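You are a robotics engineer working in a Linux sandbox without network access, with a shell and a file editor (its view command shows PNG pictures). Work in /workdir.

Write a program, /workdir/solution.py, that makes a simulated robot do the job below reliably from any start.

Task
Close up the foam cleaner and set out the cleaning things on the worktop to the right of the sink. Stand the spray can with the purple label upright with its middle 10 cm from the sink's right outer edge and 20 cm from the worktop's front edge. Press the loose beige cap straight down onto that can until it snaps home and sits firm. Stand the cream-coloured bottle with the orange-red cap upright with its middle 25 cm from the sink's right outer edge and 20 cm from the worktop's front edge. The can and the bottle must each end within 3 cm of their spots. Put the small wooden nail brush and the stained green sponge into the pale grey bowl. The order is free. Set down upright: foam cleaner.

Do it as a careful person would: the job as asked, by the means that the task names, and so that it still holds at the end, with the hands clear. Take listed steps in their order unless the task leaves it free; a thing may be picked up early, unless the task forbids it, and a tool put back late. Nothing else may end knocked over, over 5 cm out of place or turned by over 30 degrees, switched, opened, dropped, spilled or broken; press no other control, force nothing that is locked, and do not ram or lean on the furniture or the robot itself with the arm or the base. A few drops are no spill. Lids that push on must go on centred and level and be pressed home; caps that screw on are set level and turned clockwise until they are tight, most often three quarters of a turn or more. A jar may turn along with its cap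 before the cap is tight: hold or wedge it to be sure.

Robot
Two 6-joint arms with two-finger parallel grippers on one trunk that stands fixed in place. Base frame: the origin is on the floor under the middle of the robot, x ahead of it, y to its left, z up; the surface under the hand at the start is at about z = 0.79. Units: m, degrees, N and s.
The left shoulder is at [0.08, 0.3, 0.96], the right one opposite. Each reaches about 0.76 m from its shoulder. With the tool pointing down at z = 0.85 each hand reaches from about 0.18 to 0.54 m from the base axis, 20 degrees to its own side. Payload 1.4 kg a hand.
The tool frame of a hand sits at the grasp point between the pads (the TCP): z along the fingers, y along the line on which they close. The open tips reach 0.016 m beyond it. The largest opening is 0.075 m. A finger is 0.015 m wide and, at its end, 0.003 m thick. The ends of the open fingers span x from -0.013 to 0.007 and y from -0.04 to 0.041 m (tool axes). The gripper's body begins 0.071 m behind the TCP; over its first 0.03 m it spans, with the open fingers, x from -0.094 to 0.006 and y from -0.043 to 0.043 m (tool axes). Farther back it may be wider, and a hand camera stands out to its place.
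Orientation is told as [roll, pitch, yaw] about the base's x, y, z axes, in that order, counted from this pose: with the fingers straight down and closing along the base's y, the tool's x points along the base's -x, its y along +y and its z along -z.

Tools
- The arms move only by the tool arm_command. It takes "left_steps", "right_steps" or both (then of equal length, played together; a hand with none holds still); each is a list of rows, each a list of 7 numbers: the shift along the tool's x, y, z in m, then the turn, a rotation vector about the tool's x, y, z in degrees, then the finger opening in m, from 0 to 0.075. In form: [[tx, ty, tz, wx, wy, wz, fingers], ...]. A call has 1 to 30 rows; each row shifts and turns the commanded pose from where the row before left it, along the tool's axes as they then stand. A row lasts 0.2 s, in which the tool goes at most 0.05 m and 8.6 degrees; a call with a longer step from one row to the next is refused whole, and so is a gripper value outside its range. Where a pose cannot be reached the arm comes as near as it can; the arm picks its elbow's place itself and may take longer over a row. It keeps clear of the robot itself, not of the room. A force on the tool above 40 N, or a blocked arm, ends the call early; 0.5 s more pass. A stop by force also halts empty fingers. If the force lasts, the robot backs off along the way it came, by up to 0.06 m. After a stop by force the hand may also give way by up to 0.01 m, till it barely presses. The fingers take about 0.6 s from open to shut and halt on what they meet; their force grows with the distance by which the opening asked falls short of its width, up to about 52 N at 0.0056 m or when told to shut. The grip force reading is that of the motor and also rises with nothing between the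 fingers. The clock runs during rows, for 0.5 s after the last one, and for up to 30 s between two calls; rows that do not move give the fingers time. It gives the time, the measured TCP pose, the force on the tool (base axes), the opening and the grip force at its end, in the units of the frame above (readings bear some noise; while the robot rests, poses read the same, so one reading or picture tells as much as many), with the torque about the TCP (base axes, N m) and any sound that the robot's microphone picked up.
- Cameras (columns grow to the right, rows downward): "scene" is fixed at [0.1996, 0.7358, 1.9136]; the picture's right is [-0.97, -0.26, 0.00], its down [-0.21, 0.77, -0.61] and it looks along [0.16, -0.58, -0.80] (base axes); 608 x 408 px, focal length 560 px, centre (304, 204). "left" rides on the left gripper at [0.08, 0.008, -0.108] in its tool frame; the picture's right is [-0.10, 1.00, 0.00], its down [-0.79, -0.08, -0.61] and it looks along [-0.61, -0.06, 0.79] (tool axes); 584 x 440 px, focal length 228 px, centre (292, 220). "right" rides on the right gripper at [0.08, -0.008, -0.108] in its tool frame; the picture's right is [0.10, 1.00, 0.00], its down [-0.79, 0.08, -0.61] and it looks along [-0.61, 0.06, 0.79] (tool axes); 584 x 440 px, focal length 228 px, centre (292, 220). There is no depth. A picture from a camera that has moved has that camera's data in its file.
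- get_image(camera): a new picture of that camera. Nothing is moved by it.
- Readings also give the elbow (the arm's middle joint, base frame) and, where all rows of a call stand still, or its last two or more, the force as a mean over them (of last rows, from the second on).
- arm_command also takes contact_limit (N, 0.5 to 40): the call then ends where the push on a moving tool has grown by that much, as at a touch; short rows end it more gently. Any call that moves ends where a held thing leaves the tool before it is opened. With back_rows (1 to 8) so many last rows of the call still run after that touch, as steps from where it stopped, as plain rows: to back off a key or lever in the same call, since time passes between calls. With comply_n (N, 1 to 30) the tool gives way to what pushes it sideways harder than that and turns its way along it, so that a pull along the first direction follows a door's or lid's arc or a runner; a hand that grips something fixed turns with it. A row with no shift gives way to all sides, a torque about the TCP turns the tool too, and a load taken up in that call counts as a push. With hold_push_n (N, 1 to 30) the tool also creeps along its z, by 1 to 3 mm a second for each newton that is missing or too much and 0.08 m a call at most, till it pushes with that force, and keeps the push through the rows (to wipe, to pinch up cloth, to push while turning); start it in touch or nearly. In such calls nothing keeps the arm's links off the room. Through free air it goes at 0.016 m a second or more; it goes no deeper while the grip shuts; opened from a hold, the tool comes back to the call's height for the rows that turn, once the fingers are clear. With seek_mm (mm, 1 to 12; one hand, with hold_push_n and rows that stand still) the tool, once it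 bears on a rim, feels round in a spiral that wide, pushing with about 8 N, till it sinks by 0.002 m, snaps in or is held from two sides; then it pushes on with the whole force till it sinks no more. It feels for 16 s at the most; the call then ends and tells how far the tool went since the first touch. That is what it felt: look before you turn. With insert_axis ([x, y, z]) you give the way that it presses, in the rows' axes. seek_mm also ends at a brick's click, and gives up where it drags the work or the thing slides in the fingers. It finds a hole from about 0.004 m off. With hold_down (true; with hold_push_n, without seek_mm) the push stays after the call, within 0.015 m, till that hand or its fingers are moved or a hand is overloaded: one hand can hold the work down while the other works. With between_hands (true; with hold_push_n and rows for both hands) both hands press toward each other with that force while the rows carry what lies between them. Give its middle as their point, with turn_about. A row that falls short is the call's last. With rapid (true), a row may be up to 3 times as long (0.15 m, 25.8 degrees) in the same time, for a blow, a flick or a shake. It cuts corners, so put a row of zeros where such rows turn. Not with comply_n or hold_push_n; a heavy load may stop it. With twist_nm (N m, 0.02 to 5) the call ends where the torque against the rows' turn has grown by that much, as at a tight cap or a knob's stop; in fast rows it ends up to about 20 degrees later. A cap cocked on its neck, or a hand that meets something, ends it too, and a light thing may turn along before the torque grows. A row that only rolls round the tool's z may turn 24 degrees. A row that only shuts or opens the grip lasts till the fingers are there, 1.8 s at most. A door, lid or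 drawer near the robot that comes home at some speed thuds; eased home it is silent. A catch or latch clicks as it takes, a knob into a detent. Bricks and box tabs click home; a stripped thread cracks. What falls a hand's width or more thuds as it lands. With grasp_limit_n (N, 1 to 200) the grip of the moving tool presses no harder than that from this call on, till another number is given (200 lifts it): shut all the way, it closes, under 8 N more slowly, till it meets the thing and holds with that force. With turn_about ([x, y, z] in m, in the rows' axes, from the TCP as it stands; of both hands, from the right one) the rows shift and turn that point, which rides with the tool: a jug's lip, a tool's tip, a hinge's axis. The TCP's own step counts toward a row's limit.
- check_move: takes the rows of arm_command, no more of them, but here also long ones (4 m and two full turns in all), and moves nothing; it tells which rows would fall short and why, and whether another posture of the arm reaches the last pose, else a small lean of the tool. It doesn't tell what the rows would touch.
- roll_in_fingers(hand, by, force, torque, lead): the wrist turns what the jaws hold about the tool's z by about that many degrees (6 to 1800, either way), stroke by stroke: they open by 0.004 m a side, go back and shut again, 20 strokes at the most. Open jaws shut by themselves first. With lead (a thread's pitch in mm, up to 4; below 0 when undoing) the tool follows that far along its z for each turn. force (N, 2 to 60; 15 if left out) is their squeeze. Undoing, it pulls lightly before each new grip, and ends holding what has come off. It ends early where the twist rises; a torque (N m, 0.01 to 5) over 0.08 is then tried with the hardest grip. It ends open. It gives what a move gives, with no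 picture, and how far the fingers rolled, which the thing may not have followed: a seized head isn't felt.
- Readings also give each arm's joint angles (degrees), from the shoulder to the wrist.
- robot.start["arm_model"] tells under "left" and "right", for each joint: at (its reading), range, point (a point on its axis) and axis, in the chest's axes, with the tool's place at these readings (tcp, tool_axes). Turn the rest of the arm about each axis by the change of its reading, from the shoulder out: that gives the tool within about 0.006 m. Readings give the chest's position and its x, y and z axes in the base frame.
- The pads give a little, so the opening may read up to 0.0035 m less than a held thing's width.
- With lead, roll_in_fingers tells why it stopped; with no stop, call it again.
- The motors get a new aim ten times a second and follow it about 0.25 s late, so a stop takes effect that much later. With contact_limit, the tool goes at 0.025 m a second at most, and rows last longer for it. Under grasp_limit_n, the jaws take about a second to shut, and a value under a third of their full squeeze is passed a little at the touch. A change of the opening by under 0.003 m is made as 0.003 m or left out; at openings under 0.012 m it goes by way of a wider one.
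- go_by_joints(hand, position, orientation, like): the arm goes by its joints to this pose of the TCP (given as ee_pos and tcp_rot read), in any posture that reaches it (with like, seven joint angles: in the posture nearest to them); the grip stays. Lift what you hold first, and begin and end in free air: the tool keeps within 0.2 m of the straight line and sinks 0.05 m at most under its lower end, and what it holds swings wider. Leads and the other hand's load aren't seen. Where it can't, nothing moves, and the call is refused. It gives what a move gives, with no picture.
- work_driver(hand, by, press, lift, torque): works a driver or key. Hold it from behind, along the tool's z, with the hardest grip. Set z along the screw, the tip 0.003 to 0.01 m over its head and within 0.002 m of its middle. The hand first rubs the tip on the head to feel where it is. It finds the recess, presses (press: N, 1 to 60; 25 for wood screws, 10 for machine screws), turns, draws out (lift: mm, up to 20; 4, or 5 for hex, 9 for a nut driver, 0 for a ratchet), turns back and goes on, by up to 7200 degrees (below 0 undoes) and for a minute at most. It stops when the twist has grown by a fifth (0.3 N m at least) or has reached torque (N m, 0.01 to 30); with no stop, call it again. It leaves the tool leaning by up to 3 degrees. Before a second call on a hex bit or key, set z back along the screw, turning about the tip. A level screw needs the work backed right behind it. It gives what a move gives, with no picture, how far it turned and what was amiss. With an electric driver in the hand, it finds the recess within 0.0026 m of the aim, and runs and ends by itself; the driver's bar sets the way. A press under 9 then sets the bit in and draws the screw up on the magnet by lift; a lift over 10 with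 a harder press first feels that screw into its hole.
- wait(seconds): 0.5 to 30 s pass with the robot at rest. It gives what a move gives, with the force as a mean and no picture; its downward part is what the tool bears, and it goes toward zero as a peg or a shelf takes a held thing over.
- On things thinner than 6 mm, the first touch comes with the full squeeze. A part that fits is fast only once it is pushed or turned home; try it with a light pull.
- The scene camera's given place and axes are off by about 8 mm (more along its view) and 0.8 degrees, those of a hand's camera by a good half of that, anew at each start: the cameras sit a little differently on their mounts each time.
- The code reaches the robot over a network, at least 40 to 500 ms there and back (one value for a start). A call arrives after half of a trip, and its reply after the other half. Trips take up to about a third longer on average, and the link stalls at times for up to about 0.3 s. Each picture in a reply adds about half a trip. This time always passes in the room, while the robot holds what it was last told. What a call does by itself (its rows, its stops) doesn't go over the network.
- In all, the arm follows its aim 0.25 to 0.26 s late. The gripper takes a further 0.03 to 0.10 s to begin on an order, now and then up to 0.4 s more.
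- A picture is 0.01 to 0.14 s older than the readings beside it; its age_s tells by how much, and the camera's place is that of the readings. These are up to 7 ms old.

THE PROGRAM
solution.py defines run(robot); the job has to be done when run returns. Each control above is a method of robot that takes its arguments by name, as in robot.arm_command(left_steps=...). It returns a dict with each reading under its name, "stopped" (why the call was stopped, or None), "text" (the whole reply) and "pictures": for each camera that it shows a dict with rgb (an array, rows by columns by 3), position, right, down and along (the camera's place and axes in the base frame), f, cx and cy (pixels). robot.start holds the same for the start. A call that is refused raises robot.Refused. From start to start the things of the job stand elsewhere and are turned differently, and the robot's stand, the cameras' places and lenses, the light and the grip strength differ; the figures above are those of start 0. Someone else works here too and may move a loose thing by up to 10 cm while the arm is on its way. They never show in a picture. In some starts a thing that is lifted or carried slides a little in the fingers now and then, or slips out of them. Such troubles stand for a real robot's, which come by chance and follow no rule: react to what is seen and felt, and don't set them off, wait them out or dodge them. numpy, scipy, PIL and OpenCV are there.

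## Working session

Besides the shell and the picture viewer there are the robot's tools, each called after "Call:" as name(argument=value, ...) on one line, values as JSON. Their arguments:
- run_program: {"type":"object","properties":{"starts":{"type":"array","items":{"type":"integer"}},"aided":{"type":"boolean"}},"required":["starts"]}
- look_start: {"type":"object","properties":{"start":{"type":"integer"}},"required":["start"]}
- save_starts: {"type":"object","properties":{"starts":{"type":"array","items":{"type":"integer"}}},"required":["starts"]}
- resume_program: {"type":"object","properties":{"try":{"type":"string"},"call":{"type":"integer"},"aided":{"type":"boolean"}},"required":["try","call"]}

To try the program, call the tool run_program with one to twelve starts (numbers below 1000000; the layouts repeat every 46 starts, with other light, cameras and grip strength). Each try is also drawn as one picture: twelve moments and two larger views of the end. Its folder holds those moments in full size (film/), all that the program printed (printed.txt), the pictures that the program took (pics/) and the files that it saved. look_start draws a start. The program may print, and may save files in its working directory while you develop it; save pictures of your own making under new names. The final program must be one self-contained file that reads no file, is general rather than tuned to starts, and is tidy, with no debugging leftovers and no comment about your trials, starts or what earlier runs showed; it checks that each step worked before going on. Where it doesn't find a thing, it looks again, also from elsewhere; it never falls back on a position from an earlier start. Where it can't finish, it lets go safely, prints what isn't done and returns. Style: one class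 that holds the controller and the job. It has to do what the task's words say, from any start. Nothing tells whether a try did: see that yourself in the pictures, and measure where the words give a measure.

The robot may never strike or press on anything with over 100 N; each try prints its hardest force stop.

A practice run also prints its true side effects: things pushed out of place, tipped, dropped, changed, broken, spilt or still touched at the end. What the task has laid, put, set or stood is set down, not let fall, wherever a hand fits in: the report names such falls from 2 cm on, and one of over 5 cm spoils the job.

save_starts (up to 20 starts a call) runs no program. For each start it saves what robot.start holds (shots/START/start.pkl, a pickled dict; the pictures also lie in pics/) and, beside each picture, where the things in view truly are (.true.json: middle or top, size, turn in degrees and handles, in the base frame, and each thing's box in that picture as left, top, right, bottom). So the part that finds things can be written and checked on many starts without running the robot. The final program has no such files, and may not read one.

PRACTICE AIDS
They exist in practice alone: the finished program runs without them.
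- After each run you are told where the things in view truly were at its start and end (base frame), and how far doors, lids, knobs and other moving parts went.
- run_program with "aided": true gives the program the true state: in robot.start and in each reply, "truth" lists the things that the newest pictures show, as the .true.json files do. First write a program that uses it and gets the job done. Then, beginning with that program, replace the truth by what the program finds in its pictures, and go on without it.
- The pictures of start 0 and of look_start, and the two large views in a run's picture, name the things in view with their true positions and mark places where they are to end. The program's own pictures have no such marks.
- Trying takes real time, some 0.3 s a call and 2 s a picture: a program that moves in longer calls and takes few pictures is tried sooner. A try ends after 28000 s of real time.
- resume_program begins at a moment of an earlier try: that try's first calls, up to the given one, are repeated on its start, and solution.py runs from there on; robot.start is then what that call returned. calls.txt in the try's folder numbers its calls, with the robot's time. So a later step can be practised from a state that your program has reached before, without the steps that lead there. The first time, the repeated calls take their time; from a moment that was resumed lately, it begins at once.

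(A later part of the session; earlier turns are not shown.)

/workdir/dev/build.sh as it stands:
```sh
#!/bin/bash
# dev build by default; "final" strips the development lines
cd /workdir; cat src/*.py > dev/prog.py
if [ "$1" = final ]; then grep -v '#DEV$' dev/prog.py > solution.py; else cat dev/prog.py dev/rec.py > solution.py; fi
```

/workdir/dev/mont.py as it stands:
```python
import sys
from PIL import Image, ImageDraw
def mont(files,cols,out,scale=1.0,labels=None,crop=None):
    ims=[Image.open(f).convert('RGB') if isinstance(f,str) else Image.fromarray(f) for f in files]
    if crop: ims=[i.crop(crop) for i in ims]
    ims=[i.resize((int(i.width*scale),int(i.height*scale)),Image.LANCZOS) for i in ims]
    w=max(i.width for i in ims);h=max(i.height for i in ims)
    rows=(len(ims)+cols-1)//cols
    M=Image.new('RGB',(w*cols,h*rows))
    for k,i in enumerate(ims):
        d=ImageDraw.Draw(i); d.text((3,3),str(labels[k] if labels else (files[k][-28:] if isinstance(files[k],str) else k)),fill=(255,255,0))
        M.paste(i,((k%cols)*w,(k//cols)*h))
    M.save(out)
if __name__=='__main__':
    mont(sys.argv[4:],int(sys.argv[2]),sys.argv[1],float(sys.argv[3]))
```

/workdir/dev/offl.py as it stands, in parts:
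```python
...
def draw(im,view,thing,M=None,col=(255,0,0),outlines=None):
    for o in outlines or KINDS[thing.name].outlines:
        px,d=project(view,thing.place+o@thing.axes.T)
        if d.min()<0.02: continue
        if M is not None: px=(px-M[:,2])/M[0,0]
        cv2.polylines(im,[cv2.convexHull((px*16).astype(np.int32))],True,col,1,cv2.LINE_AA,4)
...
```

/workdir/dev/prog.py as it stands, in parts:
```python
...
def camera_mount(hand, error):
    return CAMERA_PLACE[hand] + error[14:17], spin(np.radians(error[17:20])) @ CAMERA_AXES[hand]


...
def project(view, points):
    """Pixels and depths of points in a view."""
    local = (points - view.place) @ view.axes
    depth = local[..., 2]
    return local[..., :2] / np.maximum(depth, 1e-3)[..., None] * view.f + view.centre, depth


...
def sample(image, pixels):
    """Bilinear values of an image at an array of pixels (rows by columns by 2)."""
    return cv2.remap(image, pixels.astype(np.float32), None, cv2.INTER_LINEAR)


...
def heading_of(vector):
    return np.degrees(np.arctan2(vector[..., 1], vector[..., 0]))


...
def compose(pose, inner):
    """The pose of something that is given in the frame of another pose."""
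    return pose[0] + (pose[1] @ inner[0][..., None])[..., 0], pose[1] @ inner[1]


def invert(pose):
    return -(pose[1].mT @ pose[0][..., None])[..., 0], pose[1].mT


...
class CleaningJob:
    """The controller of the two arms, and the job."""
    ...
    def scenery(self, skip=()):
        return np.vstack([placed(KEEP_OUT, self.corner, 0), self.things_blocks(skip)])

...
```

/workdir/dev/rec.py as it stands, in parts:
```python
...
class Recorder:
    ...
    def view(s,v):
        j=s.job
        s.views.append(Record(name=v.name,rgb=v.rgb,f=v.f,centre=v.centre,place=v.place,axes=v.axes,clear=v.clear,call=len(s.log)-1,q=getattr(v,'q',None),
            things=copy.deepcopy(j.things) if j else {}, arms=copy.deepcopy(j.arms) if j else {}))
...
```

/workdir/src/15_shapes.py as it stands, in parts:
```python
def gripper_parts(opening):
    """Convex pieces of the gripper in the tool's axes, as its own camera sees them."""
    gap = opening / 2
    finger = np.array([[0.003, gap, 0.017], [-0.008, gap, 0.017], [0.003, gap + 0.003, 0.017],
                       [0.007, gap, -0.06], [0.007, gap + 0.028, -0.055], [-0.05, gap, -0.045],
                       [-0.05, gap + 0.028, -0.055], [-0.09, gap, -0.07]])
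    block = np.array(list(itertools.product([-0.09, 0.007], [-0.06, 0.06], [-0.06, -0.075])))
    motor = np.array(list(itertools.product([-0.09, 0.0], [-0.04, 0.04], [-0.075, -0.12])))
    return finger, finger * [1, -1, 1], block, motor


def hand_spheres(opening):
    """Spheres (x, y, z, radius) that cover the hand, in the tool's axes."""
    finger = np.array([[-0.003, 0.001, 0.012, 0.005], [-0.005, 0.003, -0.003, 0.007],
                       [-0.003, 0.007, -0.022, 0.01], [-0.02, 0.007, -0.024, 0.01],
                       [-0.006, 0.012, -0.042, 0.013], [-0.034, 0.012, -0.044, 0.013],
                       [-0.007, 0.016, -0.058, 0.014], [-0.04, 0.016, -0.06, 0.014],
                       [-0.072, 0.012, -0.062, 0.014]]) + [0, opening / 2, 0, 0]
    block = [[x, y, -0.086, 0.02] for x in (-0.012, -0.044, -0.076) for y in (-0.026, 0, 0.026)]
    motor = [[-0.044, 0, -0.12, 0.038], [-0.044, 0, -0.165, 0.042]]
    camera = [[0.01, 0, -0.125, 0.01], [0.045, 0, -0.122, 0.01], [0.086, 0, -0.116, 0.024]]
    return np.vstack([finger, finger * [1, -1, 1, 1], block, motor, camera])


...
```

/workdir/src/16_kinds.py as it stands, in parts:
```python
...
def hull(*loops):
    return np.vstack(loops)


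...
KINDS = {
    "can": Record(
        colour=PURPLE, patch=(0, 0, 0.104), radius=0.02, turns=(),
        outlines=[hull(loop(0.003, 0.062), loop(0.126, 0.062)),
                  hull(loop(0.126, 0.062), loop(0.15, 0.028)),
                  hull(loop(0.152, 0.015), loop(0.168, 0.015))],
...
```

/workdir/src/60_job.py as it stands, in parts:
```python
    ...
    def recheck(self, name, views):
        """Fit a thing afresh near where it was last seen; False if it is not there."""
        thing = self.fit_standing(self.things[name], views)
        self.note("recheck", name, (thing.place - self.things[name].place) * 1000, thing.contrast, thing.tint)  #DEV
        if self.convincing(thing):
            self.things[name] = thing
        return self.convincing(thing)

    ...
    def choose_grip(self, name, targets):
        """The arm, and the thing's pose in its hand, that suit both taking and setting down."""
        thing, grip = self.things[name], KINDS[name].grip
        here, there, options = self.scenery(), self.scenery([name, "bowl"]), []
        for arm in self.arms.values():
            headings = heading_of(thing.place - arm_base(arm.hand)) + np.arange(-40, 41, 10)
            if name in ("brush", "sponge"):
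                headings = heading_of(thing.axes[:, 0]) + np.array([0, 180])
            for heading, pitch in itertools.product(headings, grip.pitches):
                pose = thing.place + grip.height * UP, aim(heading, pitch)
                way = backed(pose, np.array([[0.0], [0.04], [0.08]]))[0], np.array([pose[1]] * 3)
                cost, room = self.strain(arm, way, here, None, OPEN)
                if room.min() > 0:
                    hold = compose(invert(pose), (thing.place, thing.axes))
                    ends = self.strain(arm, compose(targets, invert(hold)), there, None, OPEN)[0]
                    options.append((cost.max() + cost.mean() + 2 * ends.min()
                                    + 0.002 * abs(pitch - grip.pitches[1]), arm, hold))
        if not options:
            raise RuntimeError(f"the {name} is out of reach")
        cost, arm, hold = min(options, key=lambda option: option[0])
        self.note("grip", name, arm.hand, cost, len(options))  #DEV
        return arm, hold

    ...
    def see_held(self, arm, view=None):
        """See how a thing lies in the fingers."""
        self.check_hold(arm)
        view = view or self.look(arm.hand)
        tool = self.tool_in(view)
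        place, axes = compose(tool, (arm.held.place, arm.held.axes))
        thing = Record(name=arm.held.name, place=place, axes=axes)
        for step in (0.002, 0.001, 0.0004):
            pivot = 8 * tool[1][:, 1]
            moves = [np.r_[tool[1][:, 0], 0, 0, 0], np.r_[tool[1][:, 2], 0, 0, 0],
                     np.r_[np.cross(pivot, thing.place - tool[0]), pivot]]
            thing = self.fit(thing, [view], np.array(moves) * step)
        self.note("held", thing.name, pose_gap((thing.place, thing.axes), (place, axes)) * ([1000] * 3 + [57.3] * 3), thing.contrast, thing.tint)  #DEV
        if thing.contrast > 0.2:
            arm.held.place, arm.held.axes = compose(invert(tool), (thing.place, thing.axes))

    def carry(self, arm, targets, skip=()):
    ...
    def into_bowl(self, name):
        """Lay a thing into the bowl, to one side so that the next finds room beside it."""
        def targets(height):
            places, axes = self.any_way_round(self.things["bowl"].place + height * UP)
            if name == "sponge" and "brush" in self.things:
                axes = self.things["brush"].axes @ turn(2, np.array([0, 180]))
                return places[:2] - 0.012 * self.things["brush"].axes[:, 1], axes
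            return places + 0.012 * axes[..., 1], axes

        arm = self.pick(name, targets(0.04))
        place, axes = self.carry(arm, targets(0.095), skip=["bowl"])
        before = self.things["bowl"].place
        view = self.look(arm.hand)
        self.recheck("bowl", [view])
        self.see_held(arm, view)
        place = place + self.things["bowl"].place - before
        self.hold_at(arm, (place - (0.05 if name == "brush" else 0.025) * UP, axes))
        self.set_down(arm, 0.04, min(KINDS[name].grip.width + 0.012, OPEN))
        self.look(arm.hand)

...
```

Call:
run_program(starts=[1])

```text
start 1: the program ran to its end; ended at 229 s after 115 calls; force stops 0; side effects: none; picture: runs/007_start1/film.png
truly, at the start (base frame, m): foam cleaner can middle [0.649, -0.033, 0.865], turned 77.0 degrees; sink-side worktop top [0.44, -0.16, 0.79], turned -90.0 degrees; cream cleaner bottle middle [0.737, -0.061, 0.911], turned -98.0 degrees; nail brush middle [0.345, -0.425, 0.807], turned -126.0 degrees; cleaning bowl middle [0.521, -0.557, 0.824], turned -171.0 degrees; old scouring sponge middle [0.35, -0.25, 0.808]; used sediment cartridge middle [0.456, 0.25, 0.729], turned -89.0 degrees; used granular carbon cartridge middle [0.488, 0.195, 0.726], turned -90.0 degrees; foam can cap middle [0.35, -0.08, 0.813], turned -90.0 degrees; dish cloth middle [0.598, 0.361, 0.745], its own corners [[0.54, 0.398, 0.755], [0.653, 0.395, 0.754], [0.654, 0.35, 0.657], [0.542, 0.342, 0.657]], 25% lying open; used sediment cartridge middle [0.464, 0.107, 0.727], turned -90.0 degrees; used carbon block cartridge middle [0.527, 0.135, 0.725], turned -80.0 degrees; chopstick middle [0.65, -0.175, 0.905], turned -90.0 degrees; chopstick middle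 [0.664, -0.176, 0.905], turned -90.0 degrees; chopstick middle [0.678, -0.177, 0.904], turned -90.0 degrees; chopstick holder middle [0.674, -0.149, 0.865], turned -94.0 degrees
truly, at the end (base frame, m): foam cleaner can middle [0.649, -0.033, 0.865], turned 77.0 degrees; cream cleaner bottle middle [0.737, -0.061, 0.911], turned -98.0 degrees; nail brush middle [0.519, -0.549, 0.826], turned -172.0 degrees; cleaning bowl middle [0.521, -0.557, 0.824], turned -171.0 degrees; old scouring sponge middle [0.521, -0.577, 0.855]; foam can button middle [0.649, -0.033, 0.951], slid to -0.0 (shut 0.0, open 0.003); cream cleaner bottle cap middle [0.737, -0.061, 1.026], turned -98.0 degrees; dish soap bottle cap middle [0.793, -0.034, 1.036], turned -96.0 degrees; chopstick middle [0.65, -0.175, 0.905], turned -90.0 degrees; chopstick middle [0.664, -0.176, 0.905], turned -90.0 degrees; chopstick middle [0.678, -0.177, 0.904], turned -90.0 degrees; dish soap bottle middle [0.793, -0.034, 0.916], turned -96.0 degrees; chopstick holder middle [0.674, -0.149, 0.865], turned -94.0 degrees; drinking tap lever middle [0.751, 0.043, 0.829], turned to 90.0 degrees (shut 0.0, open 90.0); chopstick middle [0.691, -0.177, 0.904], turned -90.0 degrees; used carbon block cartridge middle [0.527, 0.135, 0.725], turned -80.0 degrees
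truly, parts that move: foam can button slides from 0 (shut) to 3 (open) mm: -0 at the start, -0 to -0 on the way, -0 at the end; mixer lever turns from 0 (shut) to 28 (open) degrees: 0 at the start, 0 to 0 on the way, 0 at the end; mixer spout turns from 0 (shut) to 80 (open) degrees: 0 at the start, 0 to 0 on the way, 0 at the end; top drawer slides from 0 (shut) to 400 (open) mm: 0 at the start, 0 to 0 on the way, 0 at the end; drinking tap lever turns from 0 (shut) to 90 (open) degrees: 90 at the start, 90 to 90 on the way, 90 at the end
nt call last):
  File "solution.py", line 1299, in run
    try: _run(r)
         ~~~~^^^
  File "solution.py", line 1272, in run
    CleaningJob(robot).work()
    ~~~~~~~~~~~~~~~~~~~~~~~^^
  File "solution.py", line 1264, in work
    self.stand("can")
    ~~~~~~~~~~^^^^^^^
  File "solution.py", line 1197, in stand
    arm = self.pick(name, targets)
  File "solution.py", line 1109, in pick
    raise RuntimeError(f"the {name} does not keep its place")
RuntimeError: the can does not keep its place
```

```bash
cd /workdir && cut -c1-130 runs/007_start1/notes.txt | head -150
```

```text
21|10 corner [268.  13. 790.] [210, 494, 812, 1060, 691, 942, 1221, 781, 1010, 1094, 769, 227, 197]
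21|10 search can [650. -29. 790.] 64.57 0.47 0.94101334
21|10 search bottle [739. -57. 790.] -94.30 0.36 0.9409947
21|10 search holder [ 675.1 -146.7  790. ] -95.92 0.43 0.33164963
21|10 search bowl [ 522. -557.  790.] 125.52 0.40 0.8594446
21|10 search brush [ 344. -424.  790.] 54.06 0.52 0.9372851
21|10 search sponge [ 349.6 -247.4  790. ] -171.10 0.55 0.95860404
21|10 search cap [349. -77. 790.] 135.52 0.37 0.94762117
21|10 grip brush right 0.26 7
21|10 travel left [ 210.  520. 1030.] room [122.4  54.7  54.7]
22|10 travel right [ 320.5 -456.4  885.3] room [125.3  46.4  46.4]
24|10   locate 237 [-0.2  1.2 -1.1  0.1  0.3  0.3]
24|11 recheck brush [0. 1. 0.] 0.43 0.75979555
25|11   settle [-0.6  0.1 -0.1 -0.1 -0.2  0.1]
26|11   locate 154 [-1.8 -0.3 -0.5 -0.   0.  -0.1]
26|12 recheck brush [0. 0. 0.] 0.44 0.6190496
27|12   settle [-0.3  0.1  0.   0.2 -0.   0.2]
28|12   locate 85 [-1.2 -0.2 -0.3 -0.1 -0.  -0.2]
28|13 recheck brush [0. 0. 0.] 0.44 0.71399695
29|13   settle [-1.   0.4 -1.1  0.2  0.1  0.1]
30|13 gripped brush 35.50 25.00
31|13   settle [-0.9  1.4 -1.8  0.3  0.6 -0.2]
32|13   locate 152 [-0.2  0.1 -0.3  0.   0.1  0. ]
32|14 held brush [-1.6 -2.2  2.1 -0.7  0.5  0. ] 0.42 0.372061
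32|14 travel right [ 522.3 -544.8  908.9] room [63.3 29.9 35.7]
34|14   locate 312 [1.5 0.2 0.8 0.  0.  0. ]
34|15 recheck bowl [-0.4  1.   0. ] 0.26 0.5578662
34|15 held brush [0. 0. 0. 0. 0. 0.] 0.43 0.34198496
35|15   settle [-1.1 -1.1  0.8 -0.2 -0.  -0. ]
36|15   lower 4.00 -0.19 [-1.6, 0.5, 1.3]
37|15   lower 8.00 0.23 [-1.0, 0.1, 2.2]
38|15   lower 12.00 0.01 [-2.9, 2.7, 1.4]
39|15   lower 16.00 1.93 [0.1, 0.4, 1.1]
40|15   lower 20.00 0.82 [-2.3, 1.5, 0.2]
41|15   lower 24.00 2.63 [0.4, -0.8, 2.7]
42|15   lower 28.00 6.34 [0.9, 1.0, 3.3]
43|15 release brush [ 516.9 -545.1  814. ] 0.31
47|15   locate 353 [ 0.8 -0.2 -0.1  0.1  0.2  0.1]
47|16 grip sponge right 6.01 4
47|16 travel right [ 298.8 -255.4  874.3] room [37.2 37.2 38.2]
49|16   locate 319 [-0.9  0.  -1.5  0.   0.  -0.2]
49|17 recheck sponge [-1.5  0.   0. ] 0.43 0.8696593
50|17   settle [-3.5  0.3 -3.5  0.   1.1  0. ]
51|17   settle [ 0.9  0.3 -1.   0.2 -0.1 -0.2]
52|17   locate 203 [-0.2 -0.  -1.   0.  -0.1 -0.1]
52|18 recheck sponge [-0.8  0.   0. ] 0.43 0.71609426
53|18   settle [ 1.6 -0.8  2.3  0.2 -0.7 -0.4]
54|18   settle [ 2.3 -0.   1.9  0.1 -0.6  0.1]
55|18   settle [ 1.7 -0.1  1.3  0.  -0.4  0.1]
56|18   settle [ 1.4  0.2  0.8  0.  -0.3  0.1]
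57|18   locate 127 [ 0.3  0.3 -0.2 -0.  -0.1 -0. ]
57|19 recheck sponge [0. 0. 0.] 0.44 0.9157883
58|19   settle [ 1.6  0.2  0.8  0.  -0.3  0.1]
59|19 gripped sponge 45.70 6.10
60|19   settle [-2.  -0.2 -1.4 -0.1  0.5  0.2]
61|19   locate 165 [-0.1  0.2 -0.5 -0.  -0.  -0.1]
61|20 held sponge [ 8.5  1.2 -0.4  1.  -7.3  0. ] 0.37 0.69386005
61|20 travel right [ 518.2 -568.8  909.3] room [22.3 22.3 27. ]
63|20   locate 278 [ 0.8 -0.3  0.2  0.   0.   0.1]
63|21 recheck bowl [ 0. -1.  0.] 0.24 0.081824034
63|21 held sponge [-2.3 -0.4  1.1 -0.2  0.9  0. ] 0.37 0.6460008
64|21   settle [-1.9  1.  -2.2  0.3  0.4 -0. ]
65|21   settle [-0.9  0.7 -0.7  0.2  0.3 -0. ]
66|21   lower 4.00 2.88 [0.4, 0.4, 1.4]
67|21   lower 8.00 3.73 [4.2, -2.3, 2.1]
68|21   lower 12.00 0.71 [5.3, -3.2, 1.6]
69|21   lower 16.00 2.90 [2.3, -0.5, 2.3]
70|21   lower 20.00 3.65 [4.9, -3.2, 2.4]
71|21   lower 24.00 7.06 [-0.2, 0.8, 1.6]
72|21 release sponge [ 525.2 -569.4  847. ] 0.54
76|21   locate 402 [ 0.5 -0.4  0.1  0.   0.2  0.1]
76|22 grip can left 1.19 19
76|22 travel right [ 210. -520. 1030.] room [42.  42.  47.5]
77|22 travel left [576.8 -17.2 910. ] room [54.7 36.2 36.9]
79|22   locate 78 [ 0.5  1.1  1.3  0.1 -0.1  0.3]
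79|23 recheck can [0. 0. 0.] 0.39 0.4618441
80|23   settle [-0.7 -0.5  2.9 -0.1 -0.3 -0.1]
81|23   settle [-0.8  0.3 -0.   0.2  0.1 -0. ]
82|23   locate 41 [-0.8 -1.7 -0.4 -0.1 -0.2 -0.2]
82|24 recheck can [0. 0. 0.] 0.38 0.23810226
84|25 travel left [588.4  19.6 998.8] room [51.5 35.7 35.7]
86|25   locate 341 [ 0.4 -1.5  1.3  0.1 -0.   0.1]
86|26 search can [650. -29. 790.] 81.58 0.42 0.5160018
86|26 grip can left 1.20 19
86|26 travel left [576.8 -17.2 910. ] room [35.7 31.5 36.9]
88|26   locate 81 [0.8 1.4 0.1 0.2 0.1 0.2]
88|27 recheck can [ 0.  -0.8  0. ] 0.38 0.44567427
89|27   settle [-0.2  0.1  2.6 -0.1 -0.1  0. ]
90|27   settle [0.2 0.6 0.6 0.  0.  0. ]
91|27   locate 43 [-1.1 -1.  -0.7 -0.1 -0.1 -0.2]
91|28 recheck can [1. 1. 0.] 0.37 0.19695391
93|29 travel left [588.5  18.9 998.8] room [52.1 36.2 36.2]
95|29   locate 351 [ 0.3 -0.8  1.   0.1 -0.1  0.1]
95|30 search can [650. -29. 790.] 90.60 0.42 0.5016482
95|30 grip can right 1.20 19
95|30 travel left [ 210.  520. 1030.] room [36.2 32.3 55. ]
96|30 travel right [576.1 -22.1 910. ] room [47.5 36.9 36.9]
98|30   locate 84 [ 1.9 -0.5  1.6 -0.1  0.1 -0.1]
98|31 recheck can [0. 0. 0.] 0.39 0.47205594
99|31   settle [-0.4 -0.4  2.2  0.1 -0.2 -0.2]
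100|31   settle [1.2 0.1 0.7 0.2 0.  0.2]
101|31   locate 54 [-0.7  0.6  0.3 -0.1  0.1  0.3]
101|32 recheck can [ 0.1 -1.1  0. ] 0.39 0.19159825
103|33 travel right [584.8 -72.7 998.8] room [65.5 46.5 46.5]
105|33   locate 69 [ 0.  -0.   0.4 -0.  -0.1 -0.1]
105|34 search can [650. -30. 790.] 78.23 0.43 0.53226185
105|34 grip can left 1.19 19
105|34 travel right [ 210. -520. 1030.] room [46.5 46.5 47.7]
106|34 travel left [576.8 -18.1 910. ] room [55.  36.7 36.9]
108|34   locate 81 [ 0.3  1.  -0.   0.   0.2  0.2]
108|35 recheck can [0.  0.8 0. ] 0.38 0.44926494
109|35   settle [-1.1 -0.2  3.  -0.2 -0.1  0.1]
110|35   settle [ 0.3 -0.7  1.3 -0.2 -0.1  0.1]
111|35   locate 41 [-0.9 -1.1 -0.5 -0.1 -0.1 -0.1]
111|36 recheck can [-3.  1.  0.] 0.39 0.2385816
113|37 travel left [588.4  19.4 998.8] room [51.4 35.8 35.8]
115|37   locate 346 [ 0.3 -0.3  0.7  0.  -0.1  0. ]
115|38 search can [650. -29. 790.] -166.20 0.42 0.49940234
```

```bash
cd /workdir/dev && cat > show.py <<'EOF'
# show.py RUN cols scale k k k ... : the program's views with its beliefs drawn in (hand views turned upright)
from offl import *
def load(run):
    d=glob.glob(f'/workdir/runs/{run}*')[0] if not os.path.isdir(f'/workdir/runs/{run}') else f'/workdir/runs/{run}'
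    V,J=pickle.load(open(d+'/views.pkl','rb')); job=CleaningJob.__new__(CleaningJob); job.__dict__.update(J); job.robot=Record(note=lambda t,j:print(t))
    for v in V: v.likeness={}; v.grain={}
    return job,V
def annotated(V,k,plain=False):
    v=V[k]; im=v.rgb.copy(); nxt=V[min(k+1,len(V)-1)]
    if not plain:
      held=[a.held.name for a in v.arms.values() if a.held]
      for n,t in v.things.items():
        if n not in held: draw(im,v,t,col=(255,255,0))
      for h,a in v.arms.items():
        if a.held and v.name==h:
            b=nxt.arms[h].held or a.held
            tool=compose((v.place,v.axes),invert(camera_mount(h,a.error))); p,R=compose(tool,(b.place,b.axes))
            draw(im,v,Record(name=a.held.name,place=p,axes=R),col=(255,0,0))
    return im if v.name=='scene' else np.ascontiguousarray(im[::-1,::-1])
if __name__=='__main__':
    job,V=load(sys.argv[1]); ks=sys.argv[4:]
    mont([annotated(V,int(k.rstrip('p')),k.endswith('p')) for k in ks],int(sys.argv[2]),'/tmp/m.png',float(sys.argv[3]),labels=ks)
EOF
python3 show.py 007_start1 4 0.72 13 14 16 20 21 22p 23 24
```

```text
(no output)
```

View /tmp/m.png

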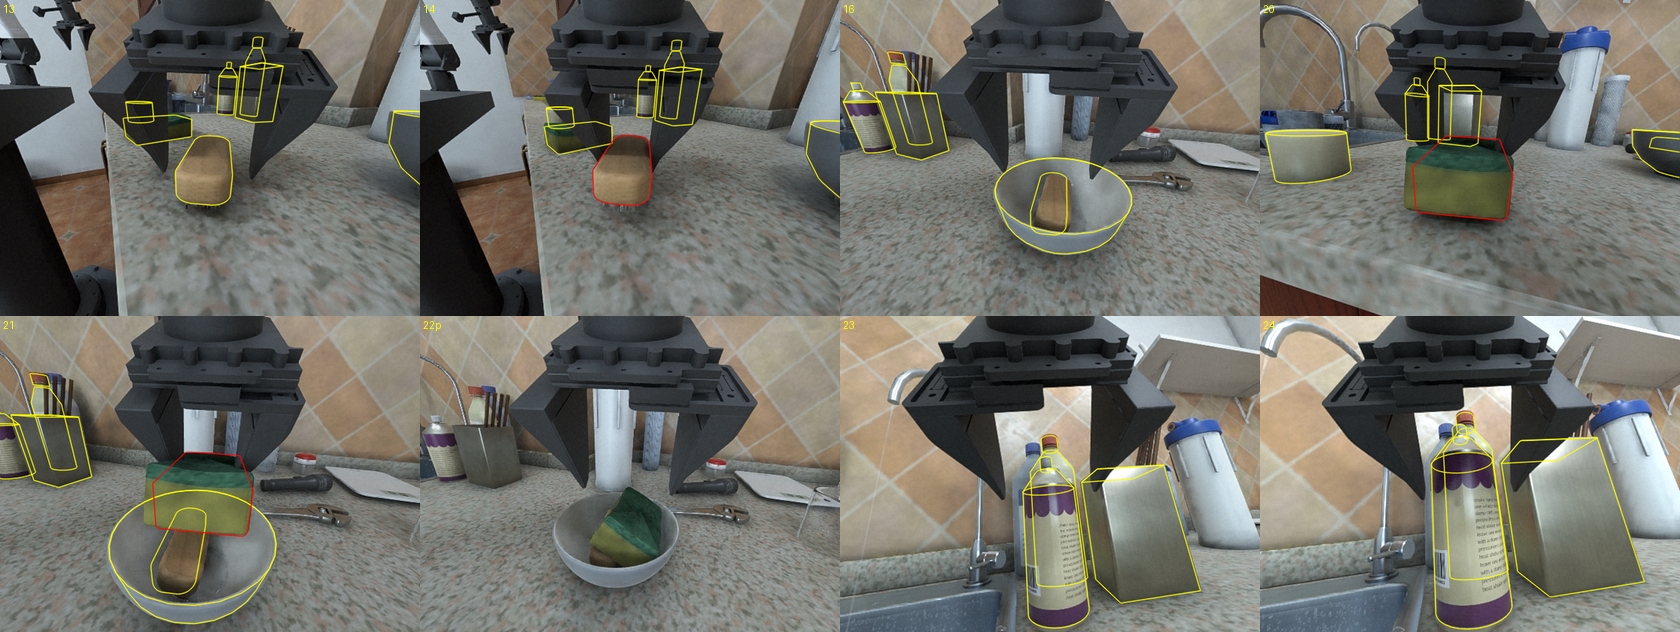

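```bash
cd /workdir && python3 - <<'EOF'
p='src/16_kinds.py'; s=open(p).read()
s=s.replace("patch=(0, 0, 0.104), radius=0.02","patch=(0, 0, 0.112), radius=0.02")
open(p,'w').write(s)
p='src/15_shapes.py'; s=open(p).read()
s=s.replace('''    block = np.array(list(itertools.product([-0.09, 0.007], [-0.06, 0.06], [-0.06, -0.075])))
    motor = np.array(list(itertools.product([-0.09, 0.0], [-0.04, 0.04], [-0.075, -0.12])))
    return finger, finger * [1, -1, 1], block, motor''','''    rail = np.array(list(itertools.product([-0.085, 0.007], [-0.055, 0.055], [-0.07, -0.08])))
    motor = np.array(list(itertools.product([-0.085, 0.0], [-0.04, 0.04], [-0.08, -0.12])))
    return finger, finger * [1, -1, 1], rail, motor''')
s=s.replace("    block = [[x, y, -0.086","    rail = [[x, y, -0.086").replace("finger * [1, -1, 1, 1], block,","finger * [1, -1, 1, 1], rail,")
open(p,'w').write(s)
p='src/60_job.py'; s=open(p).read()
s=s.replace('self.scenery([name, "bowl"])','self.scenery([name, "bowl", "brush"])')
s=s.replace('''        if thing.contrast > 0.2:
            arm.held.place, arm.held.axes = compose(invert(tool), (thing.place, thing.axes))
''','''        if thing.contrast > 0.2 and thing.name != "sponge":
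            arm.held.place, arm.held.axes = compose(invert(tool), (thing.place, thing.axes))
        pixels = project(view, thing.place + hull(*KINDS[thing.name].outlines) @ thing.axes.T)[0]
        shape = cv2.convexHull(pixels.astype(np.int32))
        cv2.polylines(cv2.fillConvexPoly(view.clear, shape, 0), [shape], True, 0, 9)
''')
s=s.replace('''        self.recheck("bowl", [view])
        self.see_held(arm, view)
''','''        self.see_held(arm, view)
        self.recheck("bowl", [view])
''')
open(p,'w').write(s)
EOF
bash dev/build.sh
```

```text
(no output)
```

Call:
run_program(starts=[1])

```text
start 1: the program ran to its end; ended at 225 s after 129 calls; force stops 0; side effects: foam can/cap is still touched; picture: runs/008_start1/film.png
truly, at the start (base frame, m): foam cleaner can middle [0.649, -0.033, 0.865], turned 77.0 degrees; sink-side worktop top [0.44, -0.16, 0.79], turned -90.0 degrees; cream cleaner bottle middle [0.737, -0.061, 0.911], turned -98.0 degrees; nail brush middle [0.345, -0.425, 0.807], turned -126.0 degrees; cleaning bowl middle [0.521, -0.557, 0.824], turned -171.0 degrees; old scouring sponge middle [0.35, -0.25, 0.808]; used sediment cartridge middle [0.456, 0.25, 0.729], turned -89.0 degrees; used granular carbon cartridge middle [0.488, 0.195, 0.726], turned -90.0 degrees; foam can cap middle [0.35, -0.08, 0.813], turned -90.0 degrees; dish cloth middle [0.598, 0.361, 0.745], its own corners [[0.54, 0.398, 0.755], [0.653, 0.395, 0.754], [0.654, 0.35, 0.657], [0.542, 0.342, 0.657]], 25% lying open; used sediment cartridge middle [0.464, 0.107, 0.727], turned -90.0 degrees; used carbon block cartridge middle [0.527, 0.135, 0.725], turned -80.0 degrees; chopstick middle [0.65, -0.175, 0.905], turned -90.0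 degrees; chopstick middle [0.664, -0.176, 0.905], turned -90.0 degrees; chopstick middle [0.678, -0.177, 0.904], turned -90.0 degrees; chopstick holder middle [0.674, -0.149, 0.865], turned -94.0 degrees
truly, at the end (base frame, m): foam cleaner can middle [0.474, -0.097, 0.865], turned 43.0 degrees; sink-side worktop top [0.44, -0.16, 0.79], turned -90.0 degrees; cream cleaner bottle middle [0.737, -0.061, 0.911], turned -98.0 degrees; nail brush middle [0.521, -0.551, 0.826], turned -171.0 degrees; cleaning bowl middle [0.521, -0.556, 0.824], turned -172.0 degrees; old scouring sponge middle [0.519, -0.565, 0.858]; foam can cap middle [0.349, -0.08, 0.83], turned -90.0 degrees; foam can button middle [0.474, -0.097, 0.951], slid to -0.0 (shut 0.0, open 0.003); used sediment cartridge middle [0.464, 0.107, 0.727], turned -90.0 degrees; used carbon block cartridge middle [0.527, 0.135, 0.725], turned -80.0 degrees; used granular carbon cartridge middle [0.488, 0.195, 0.726], turned -90.0 degrees; chopstick middle [0.65, -0.175, 0.905], turned -90.0 degrees; chopstick holder middle [0.674, -0.149, 0.865], turned -94.0 degrees; chopstick middle [0.664, -0.176, 0.905], turned -90.0 degrees; chopstick middle [0.678, -0.177, 0.904], turned -90.0 degrees; used sediment cartridge middle [0.456, 0.25, 0.729], turned -89.0 degrees
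truly, parts that move: foam can button slides from 0 (shut) to 3 (open) mm: -0 at the start, -0 to -0 on the way, -0 at the end; mixer lever turns from 0 (shut) to 28 (open) degrees: 0 at the start, 0 to 0 on the way, 0 at the end; mixer spout turns from 0 (shut) to 80 (open) degrees: 0 at the start, 0 to 0 on the way, 0 at the end; top drawer slides from 0 (shut) to 400 (open) mm: 0 at the start, 0 to 0 on the way, 0 at the end; drinking tap lever turns from 0 (shut) to 90 (open) degrees: 90 at the start, 90 to 90 on the way, 90 at the end
ion.py", line 1268, in work
    self.close_can()
    ~~~~~~~~~~~~~~^^
  File "solution.py", line 1233, in close_can
    arm = self.pick("cap", targets(0.15))
  File "solution.py", line 1123, in pick
    self.see_held(arm)
    ~~~~~~~~~~~~~^^^^^
  File "solution.py", line 1132, in see_held
    self.check_hold(arm)
    ~~~~~~~~~~~~~~~^^^^^
  File "solution.py", line 1128, in check_hold
    raise RuntimeError(f"the {arm.held.name} is not in the fingers")
RuntimeError: the cap is not in the fingers
```

```bash
cd /workdir && grep -v "locate" runs/008_start1/notes.txt | cut -c1-130 | sed -n '/grip can/,$p'; python3 - <<'EOF'
import pickle
L=pickle.load(open('/workdir/runs/008_start1/log.pkl','rb'))
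for n,k,r in L[-6:]: print(n,r.get('right_grip_width'),r.get('right_gripper_force'),r.get('left_grip_width'),r.get('left_gripper_force'))
EOF
```

```text
82|22 grip can left 1.19 18
82|22 travel right [ 210. -520. 1030.] room [34.9 34.9 47.6]
83|22 travel left [576.8 -17.2 910. ] room [54.4 36.2 36.9]
85|23 recheck can [0. 0. 0.] 0.39 0.49160892
86|23   settle [-1.3 -0.4  3.8 -0.3 -0.1  0.1]
87|23   settle [-0.1 -0.7 -1.1  0.1  0.  -0.1]
88|24 recheck can [0. 0. 0.] 0.37 0.49541456
89|24   settle [ 0.1  0.6  0.3 -0.1 -0.1 -0. ]
90|25 recheck can [-2.  1.  0.] 0.38 0.5166587
91|25   settle [ 1.1 -0.6 -2.3  0.3 -0.1 -0.3]
92|25   settle [ 0.2 -0.  -3.4  0.   0.1 -0. ]
93|25   settle [ 0.   0.2 -2.3  0.   0.2 -0.1]
94|25   settle [-0.4  1.2 -3.1  0.2  0.3  0.2]
95|25   settle [-0.4  1.1 -2.   0.2  0.2  0.1]
97|25 gripped can 61.40 40.30
98|25   weigh 2.00 1.35 [ -3.7   3.  -10.6]
99|25   weigh 3.35 0.23 [-0.4  0.7  1.8]
100|25   weigh 3.58 -0.03 [ 2.5 -1.3  8.8]
100|25   settle [ 2.5 -1.3  8.8 -0.4 -0.7 -0.1]
101|25   settle [ 2.2 -2.1  8.8 -0.5 -0.9 -0. ]
102|25   settle [ 1.  -0.5  4.4 -0.3 -0.4  0.1]
103|25   settle [ 0.5 -0.2  2.8 -0.2 -0.4  0.1]
104|26 held can [-1.2  0.2  3.3  0.4  2.3 -0. ] 0.37 0.45687896
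104|26 travel left [464.4 -85.4 890.6] room [24.4 24.4 35.1]
106|27 held can [-2.1  2.   7.9  5.7  6.  -0. ] 0.34 0.2964257
107|27   settle [ 0.4 -0.2  3.5 -0.3 -0.4  0. ]
108|27   settle [-0.1  0.4  0.  -0.1 -0.3 -0.1]
109|27   lower 4.00 3.59 [0.3, 0.0, 0.9]
110|27   lower 8.00 7.43 [-0.8, 1.3, 0.2]
111|27 release can [467.2 -89.7 804.9] 1.10
114|28 recheck can [ 7.5 -5.   0. ] 0.37 0.7449194
114|28 grip cap right 1.18 72
114|28 travel left [ 210.  520. 1030.] room [43.9 43.9 54.3]
115|28 travel right [315.7 -94.4 889.6] room [47.6 42.9 42.9]
117|29 recheck cap [0. 0. 0.] 0.28 0.86764985
118|29   settle [-0.8  1.  -0.1  0.  -0.  -0.1]
119|30 recheck cap [-0.4  0.4  0. ] 0.26 0.87856275
120|30   settle [ 0.2  2.1  1.6  0.2 -0.1 -0.1]
121|30   settle [ 2.2  2.1  2.   0.5 -0.5 -0. ]
122|30   settle [ 1.1  0.8 -0.5  0.1 -0.  -0.1]
123|31 recheck cap [0.5 0.5 0. ] 0.27 0.80309147
124|31   settle [ 0.2 -0.2 -2.  -0.   0.1 -0.1]
125|31   settle [-0.3 -0.4 -2.  -0.2  0.1  0.2]
126|31   settle [-0.2 -0.3 -1.6 -0.2  0.1  0.2]
127|31 gripped cap 49.90 8.90
128|31   settle [-2.8 -2.5 -1.1 -0.4  0.6  0.1]
129|31   settle [-0.6 -0.1  1.2 -0.2  0.2  0.1]
arm_command 0.0749 0.1 0.0751 0.2
arm_command 0.0749 0.1 0.0751 0.3
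arm_command 0.0749 0.1 0.0751 0.0
arm_command 0.0499 8.9 0.0751 0.1
arm_command 0.0448 8.9 0.0751 0.0
arm_command 0.0446 8.4 0.0751 0.1
```

```bash
cd /workdir/dev && python3 show.py 008_start1 3 0.9 25 26 27 28 29 31
```

```text
(no output)
```

View /tmp/m.png

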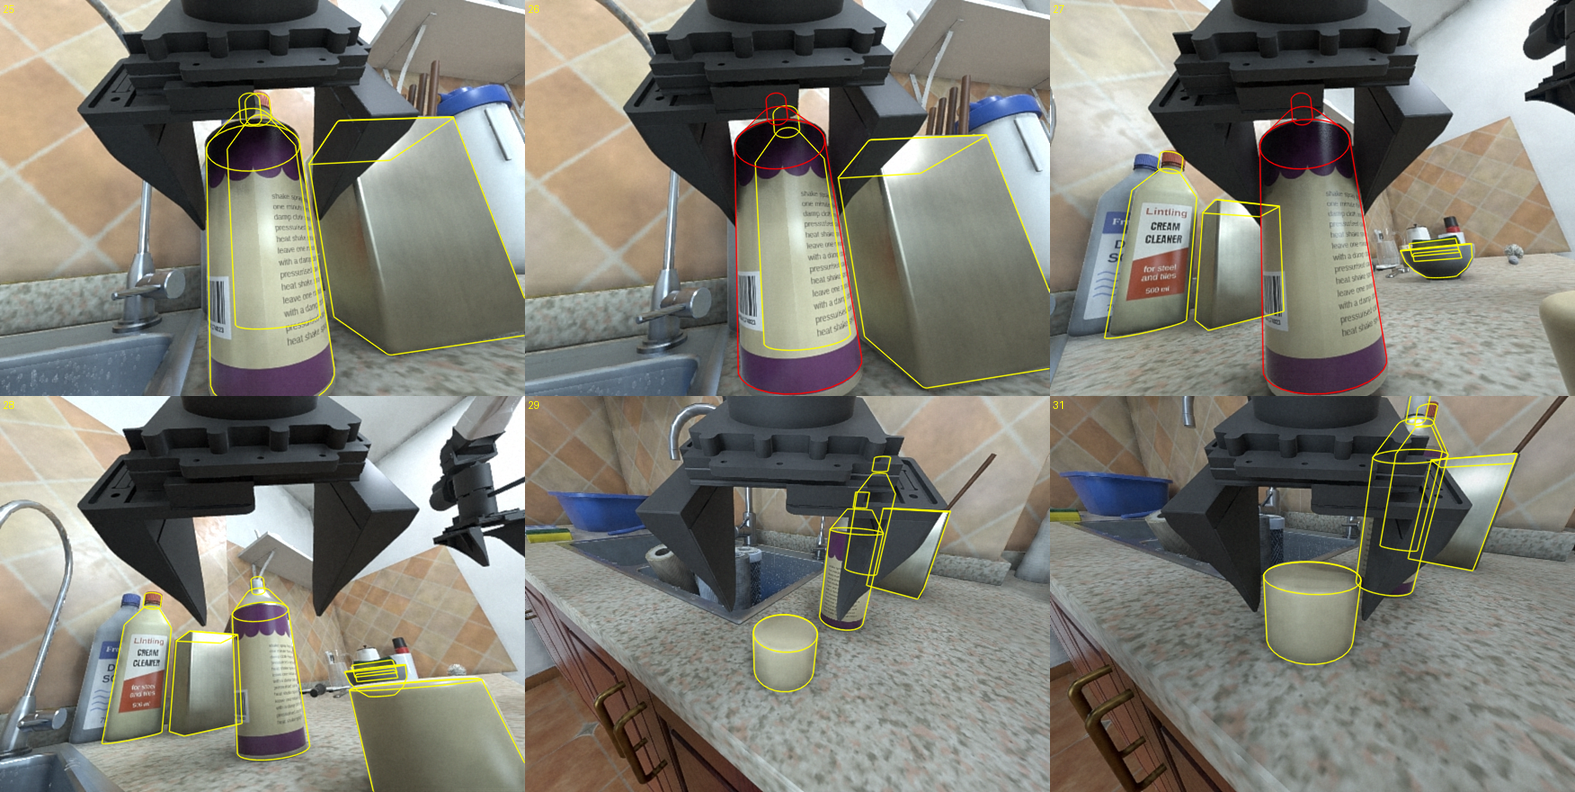

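```bash
cd /workdir/dev && cat > /tmp/v13.py <<'EOF'
import sys; sys.path.insert(0,'/workdir/dev')
from show import *
job,V=load('008_start1'); ims=[]
for k in (23,24,28,26,27):
    v=V[k]; c=V[k+1].things['can'].place if k in(23,24,28) else V[25].things['can'].place; R=np.eye(3)
    if k in (26,27):
        t0=compose((V[25].place,V[25].axes),invert(camera_mount('left',V[25].arms['left'].error)))
        t1=compose((v.place,v.axes),invert(camera_mount('left',v.arms['left'].error)))
        c,R=compose(t1,compose(invert(t0),(c,R)))
    a0=np.radians(heading_of(R.T@(v.place-c))); a=a0+np.linspace(-1.2,1.2,200); z=np.arange(.14,-.01,-.00025)
    P=np.stack(np.broadcast_arrays(.031*np.cos(a),.031*np.sin(a),z[:,None]),-1)@R.T+c
    im=sample(v.rgb,project(v,P)[0])
    for h in range(0,140,10): cv2.line(im,(0,560-4*h),(12,560-4*h),(255,0,0)); cv2.putText(im,str(h),(14,564-4*h),0,.35,(255,0,0))
    ims.append(im)
mont(ims,5,'/tmp/m.png',1)
EOF
python3 /tmp/v13.py
```

```text
(no output)
```

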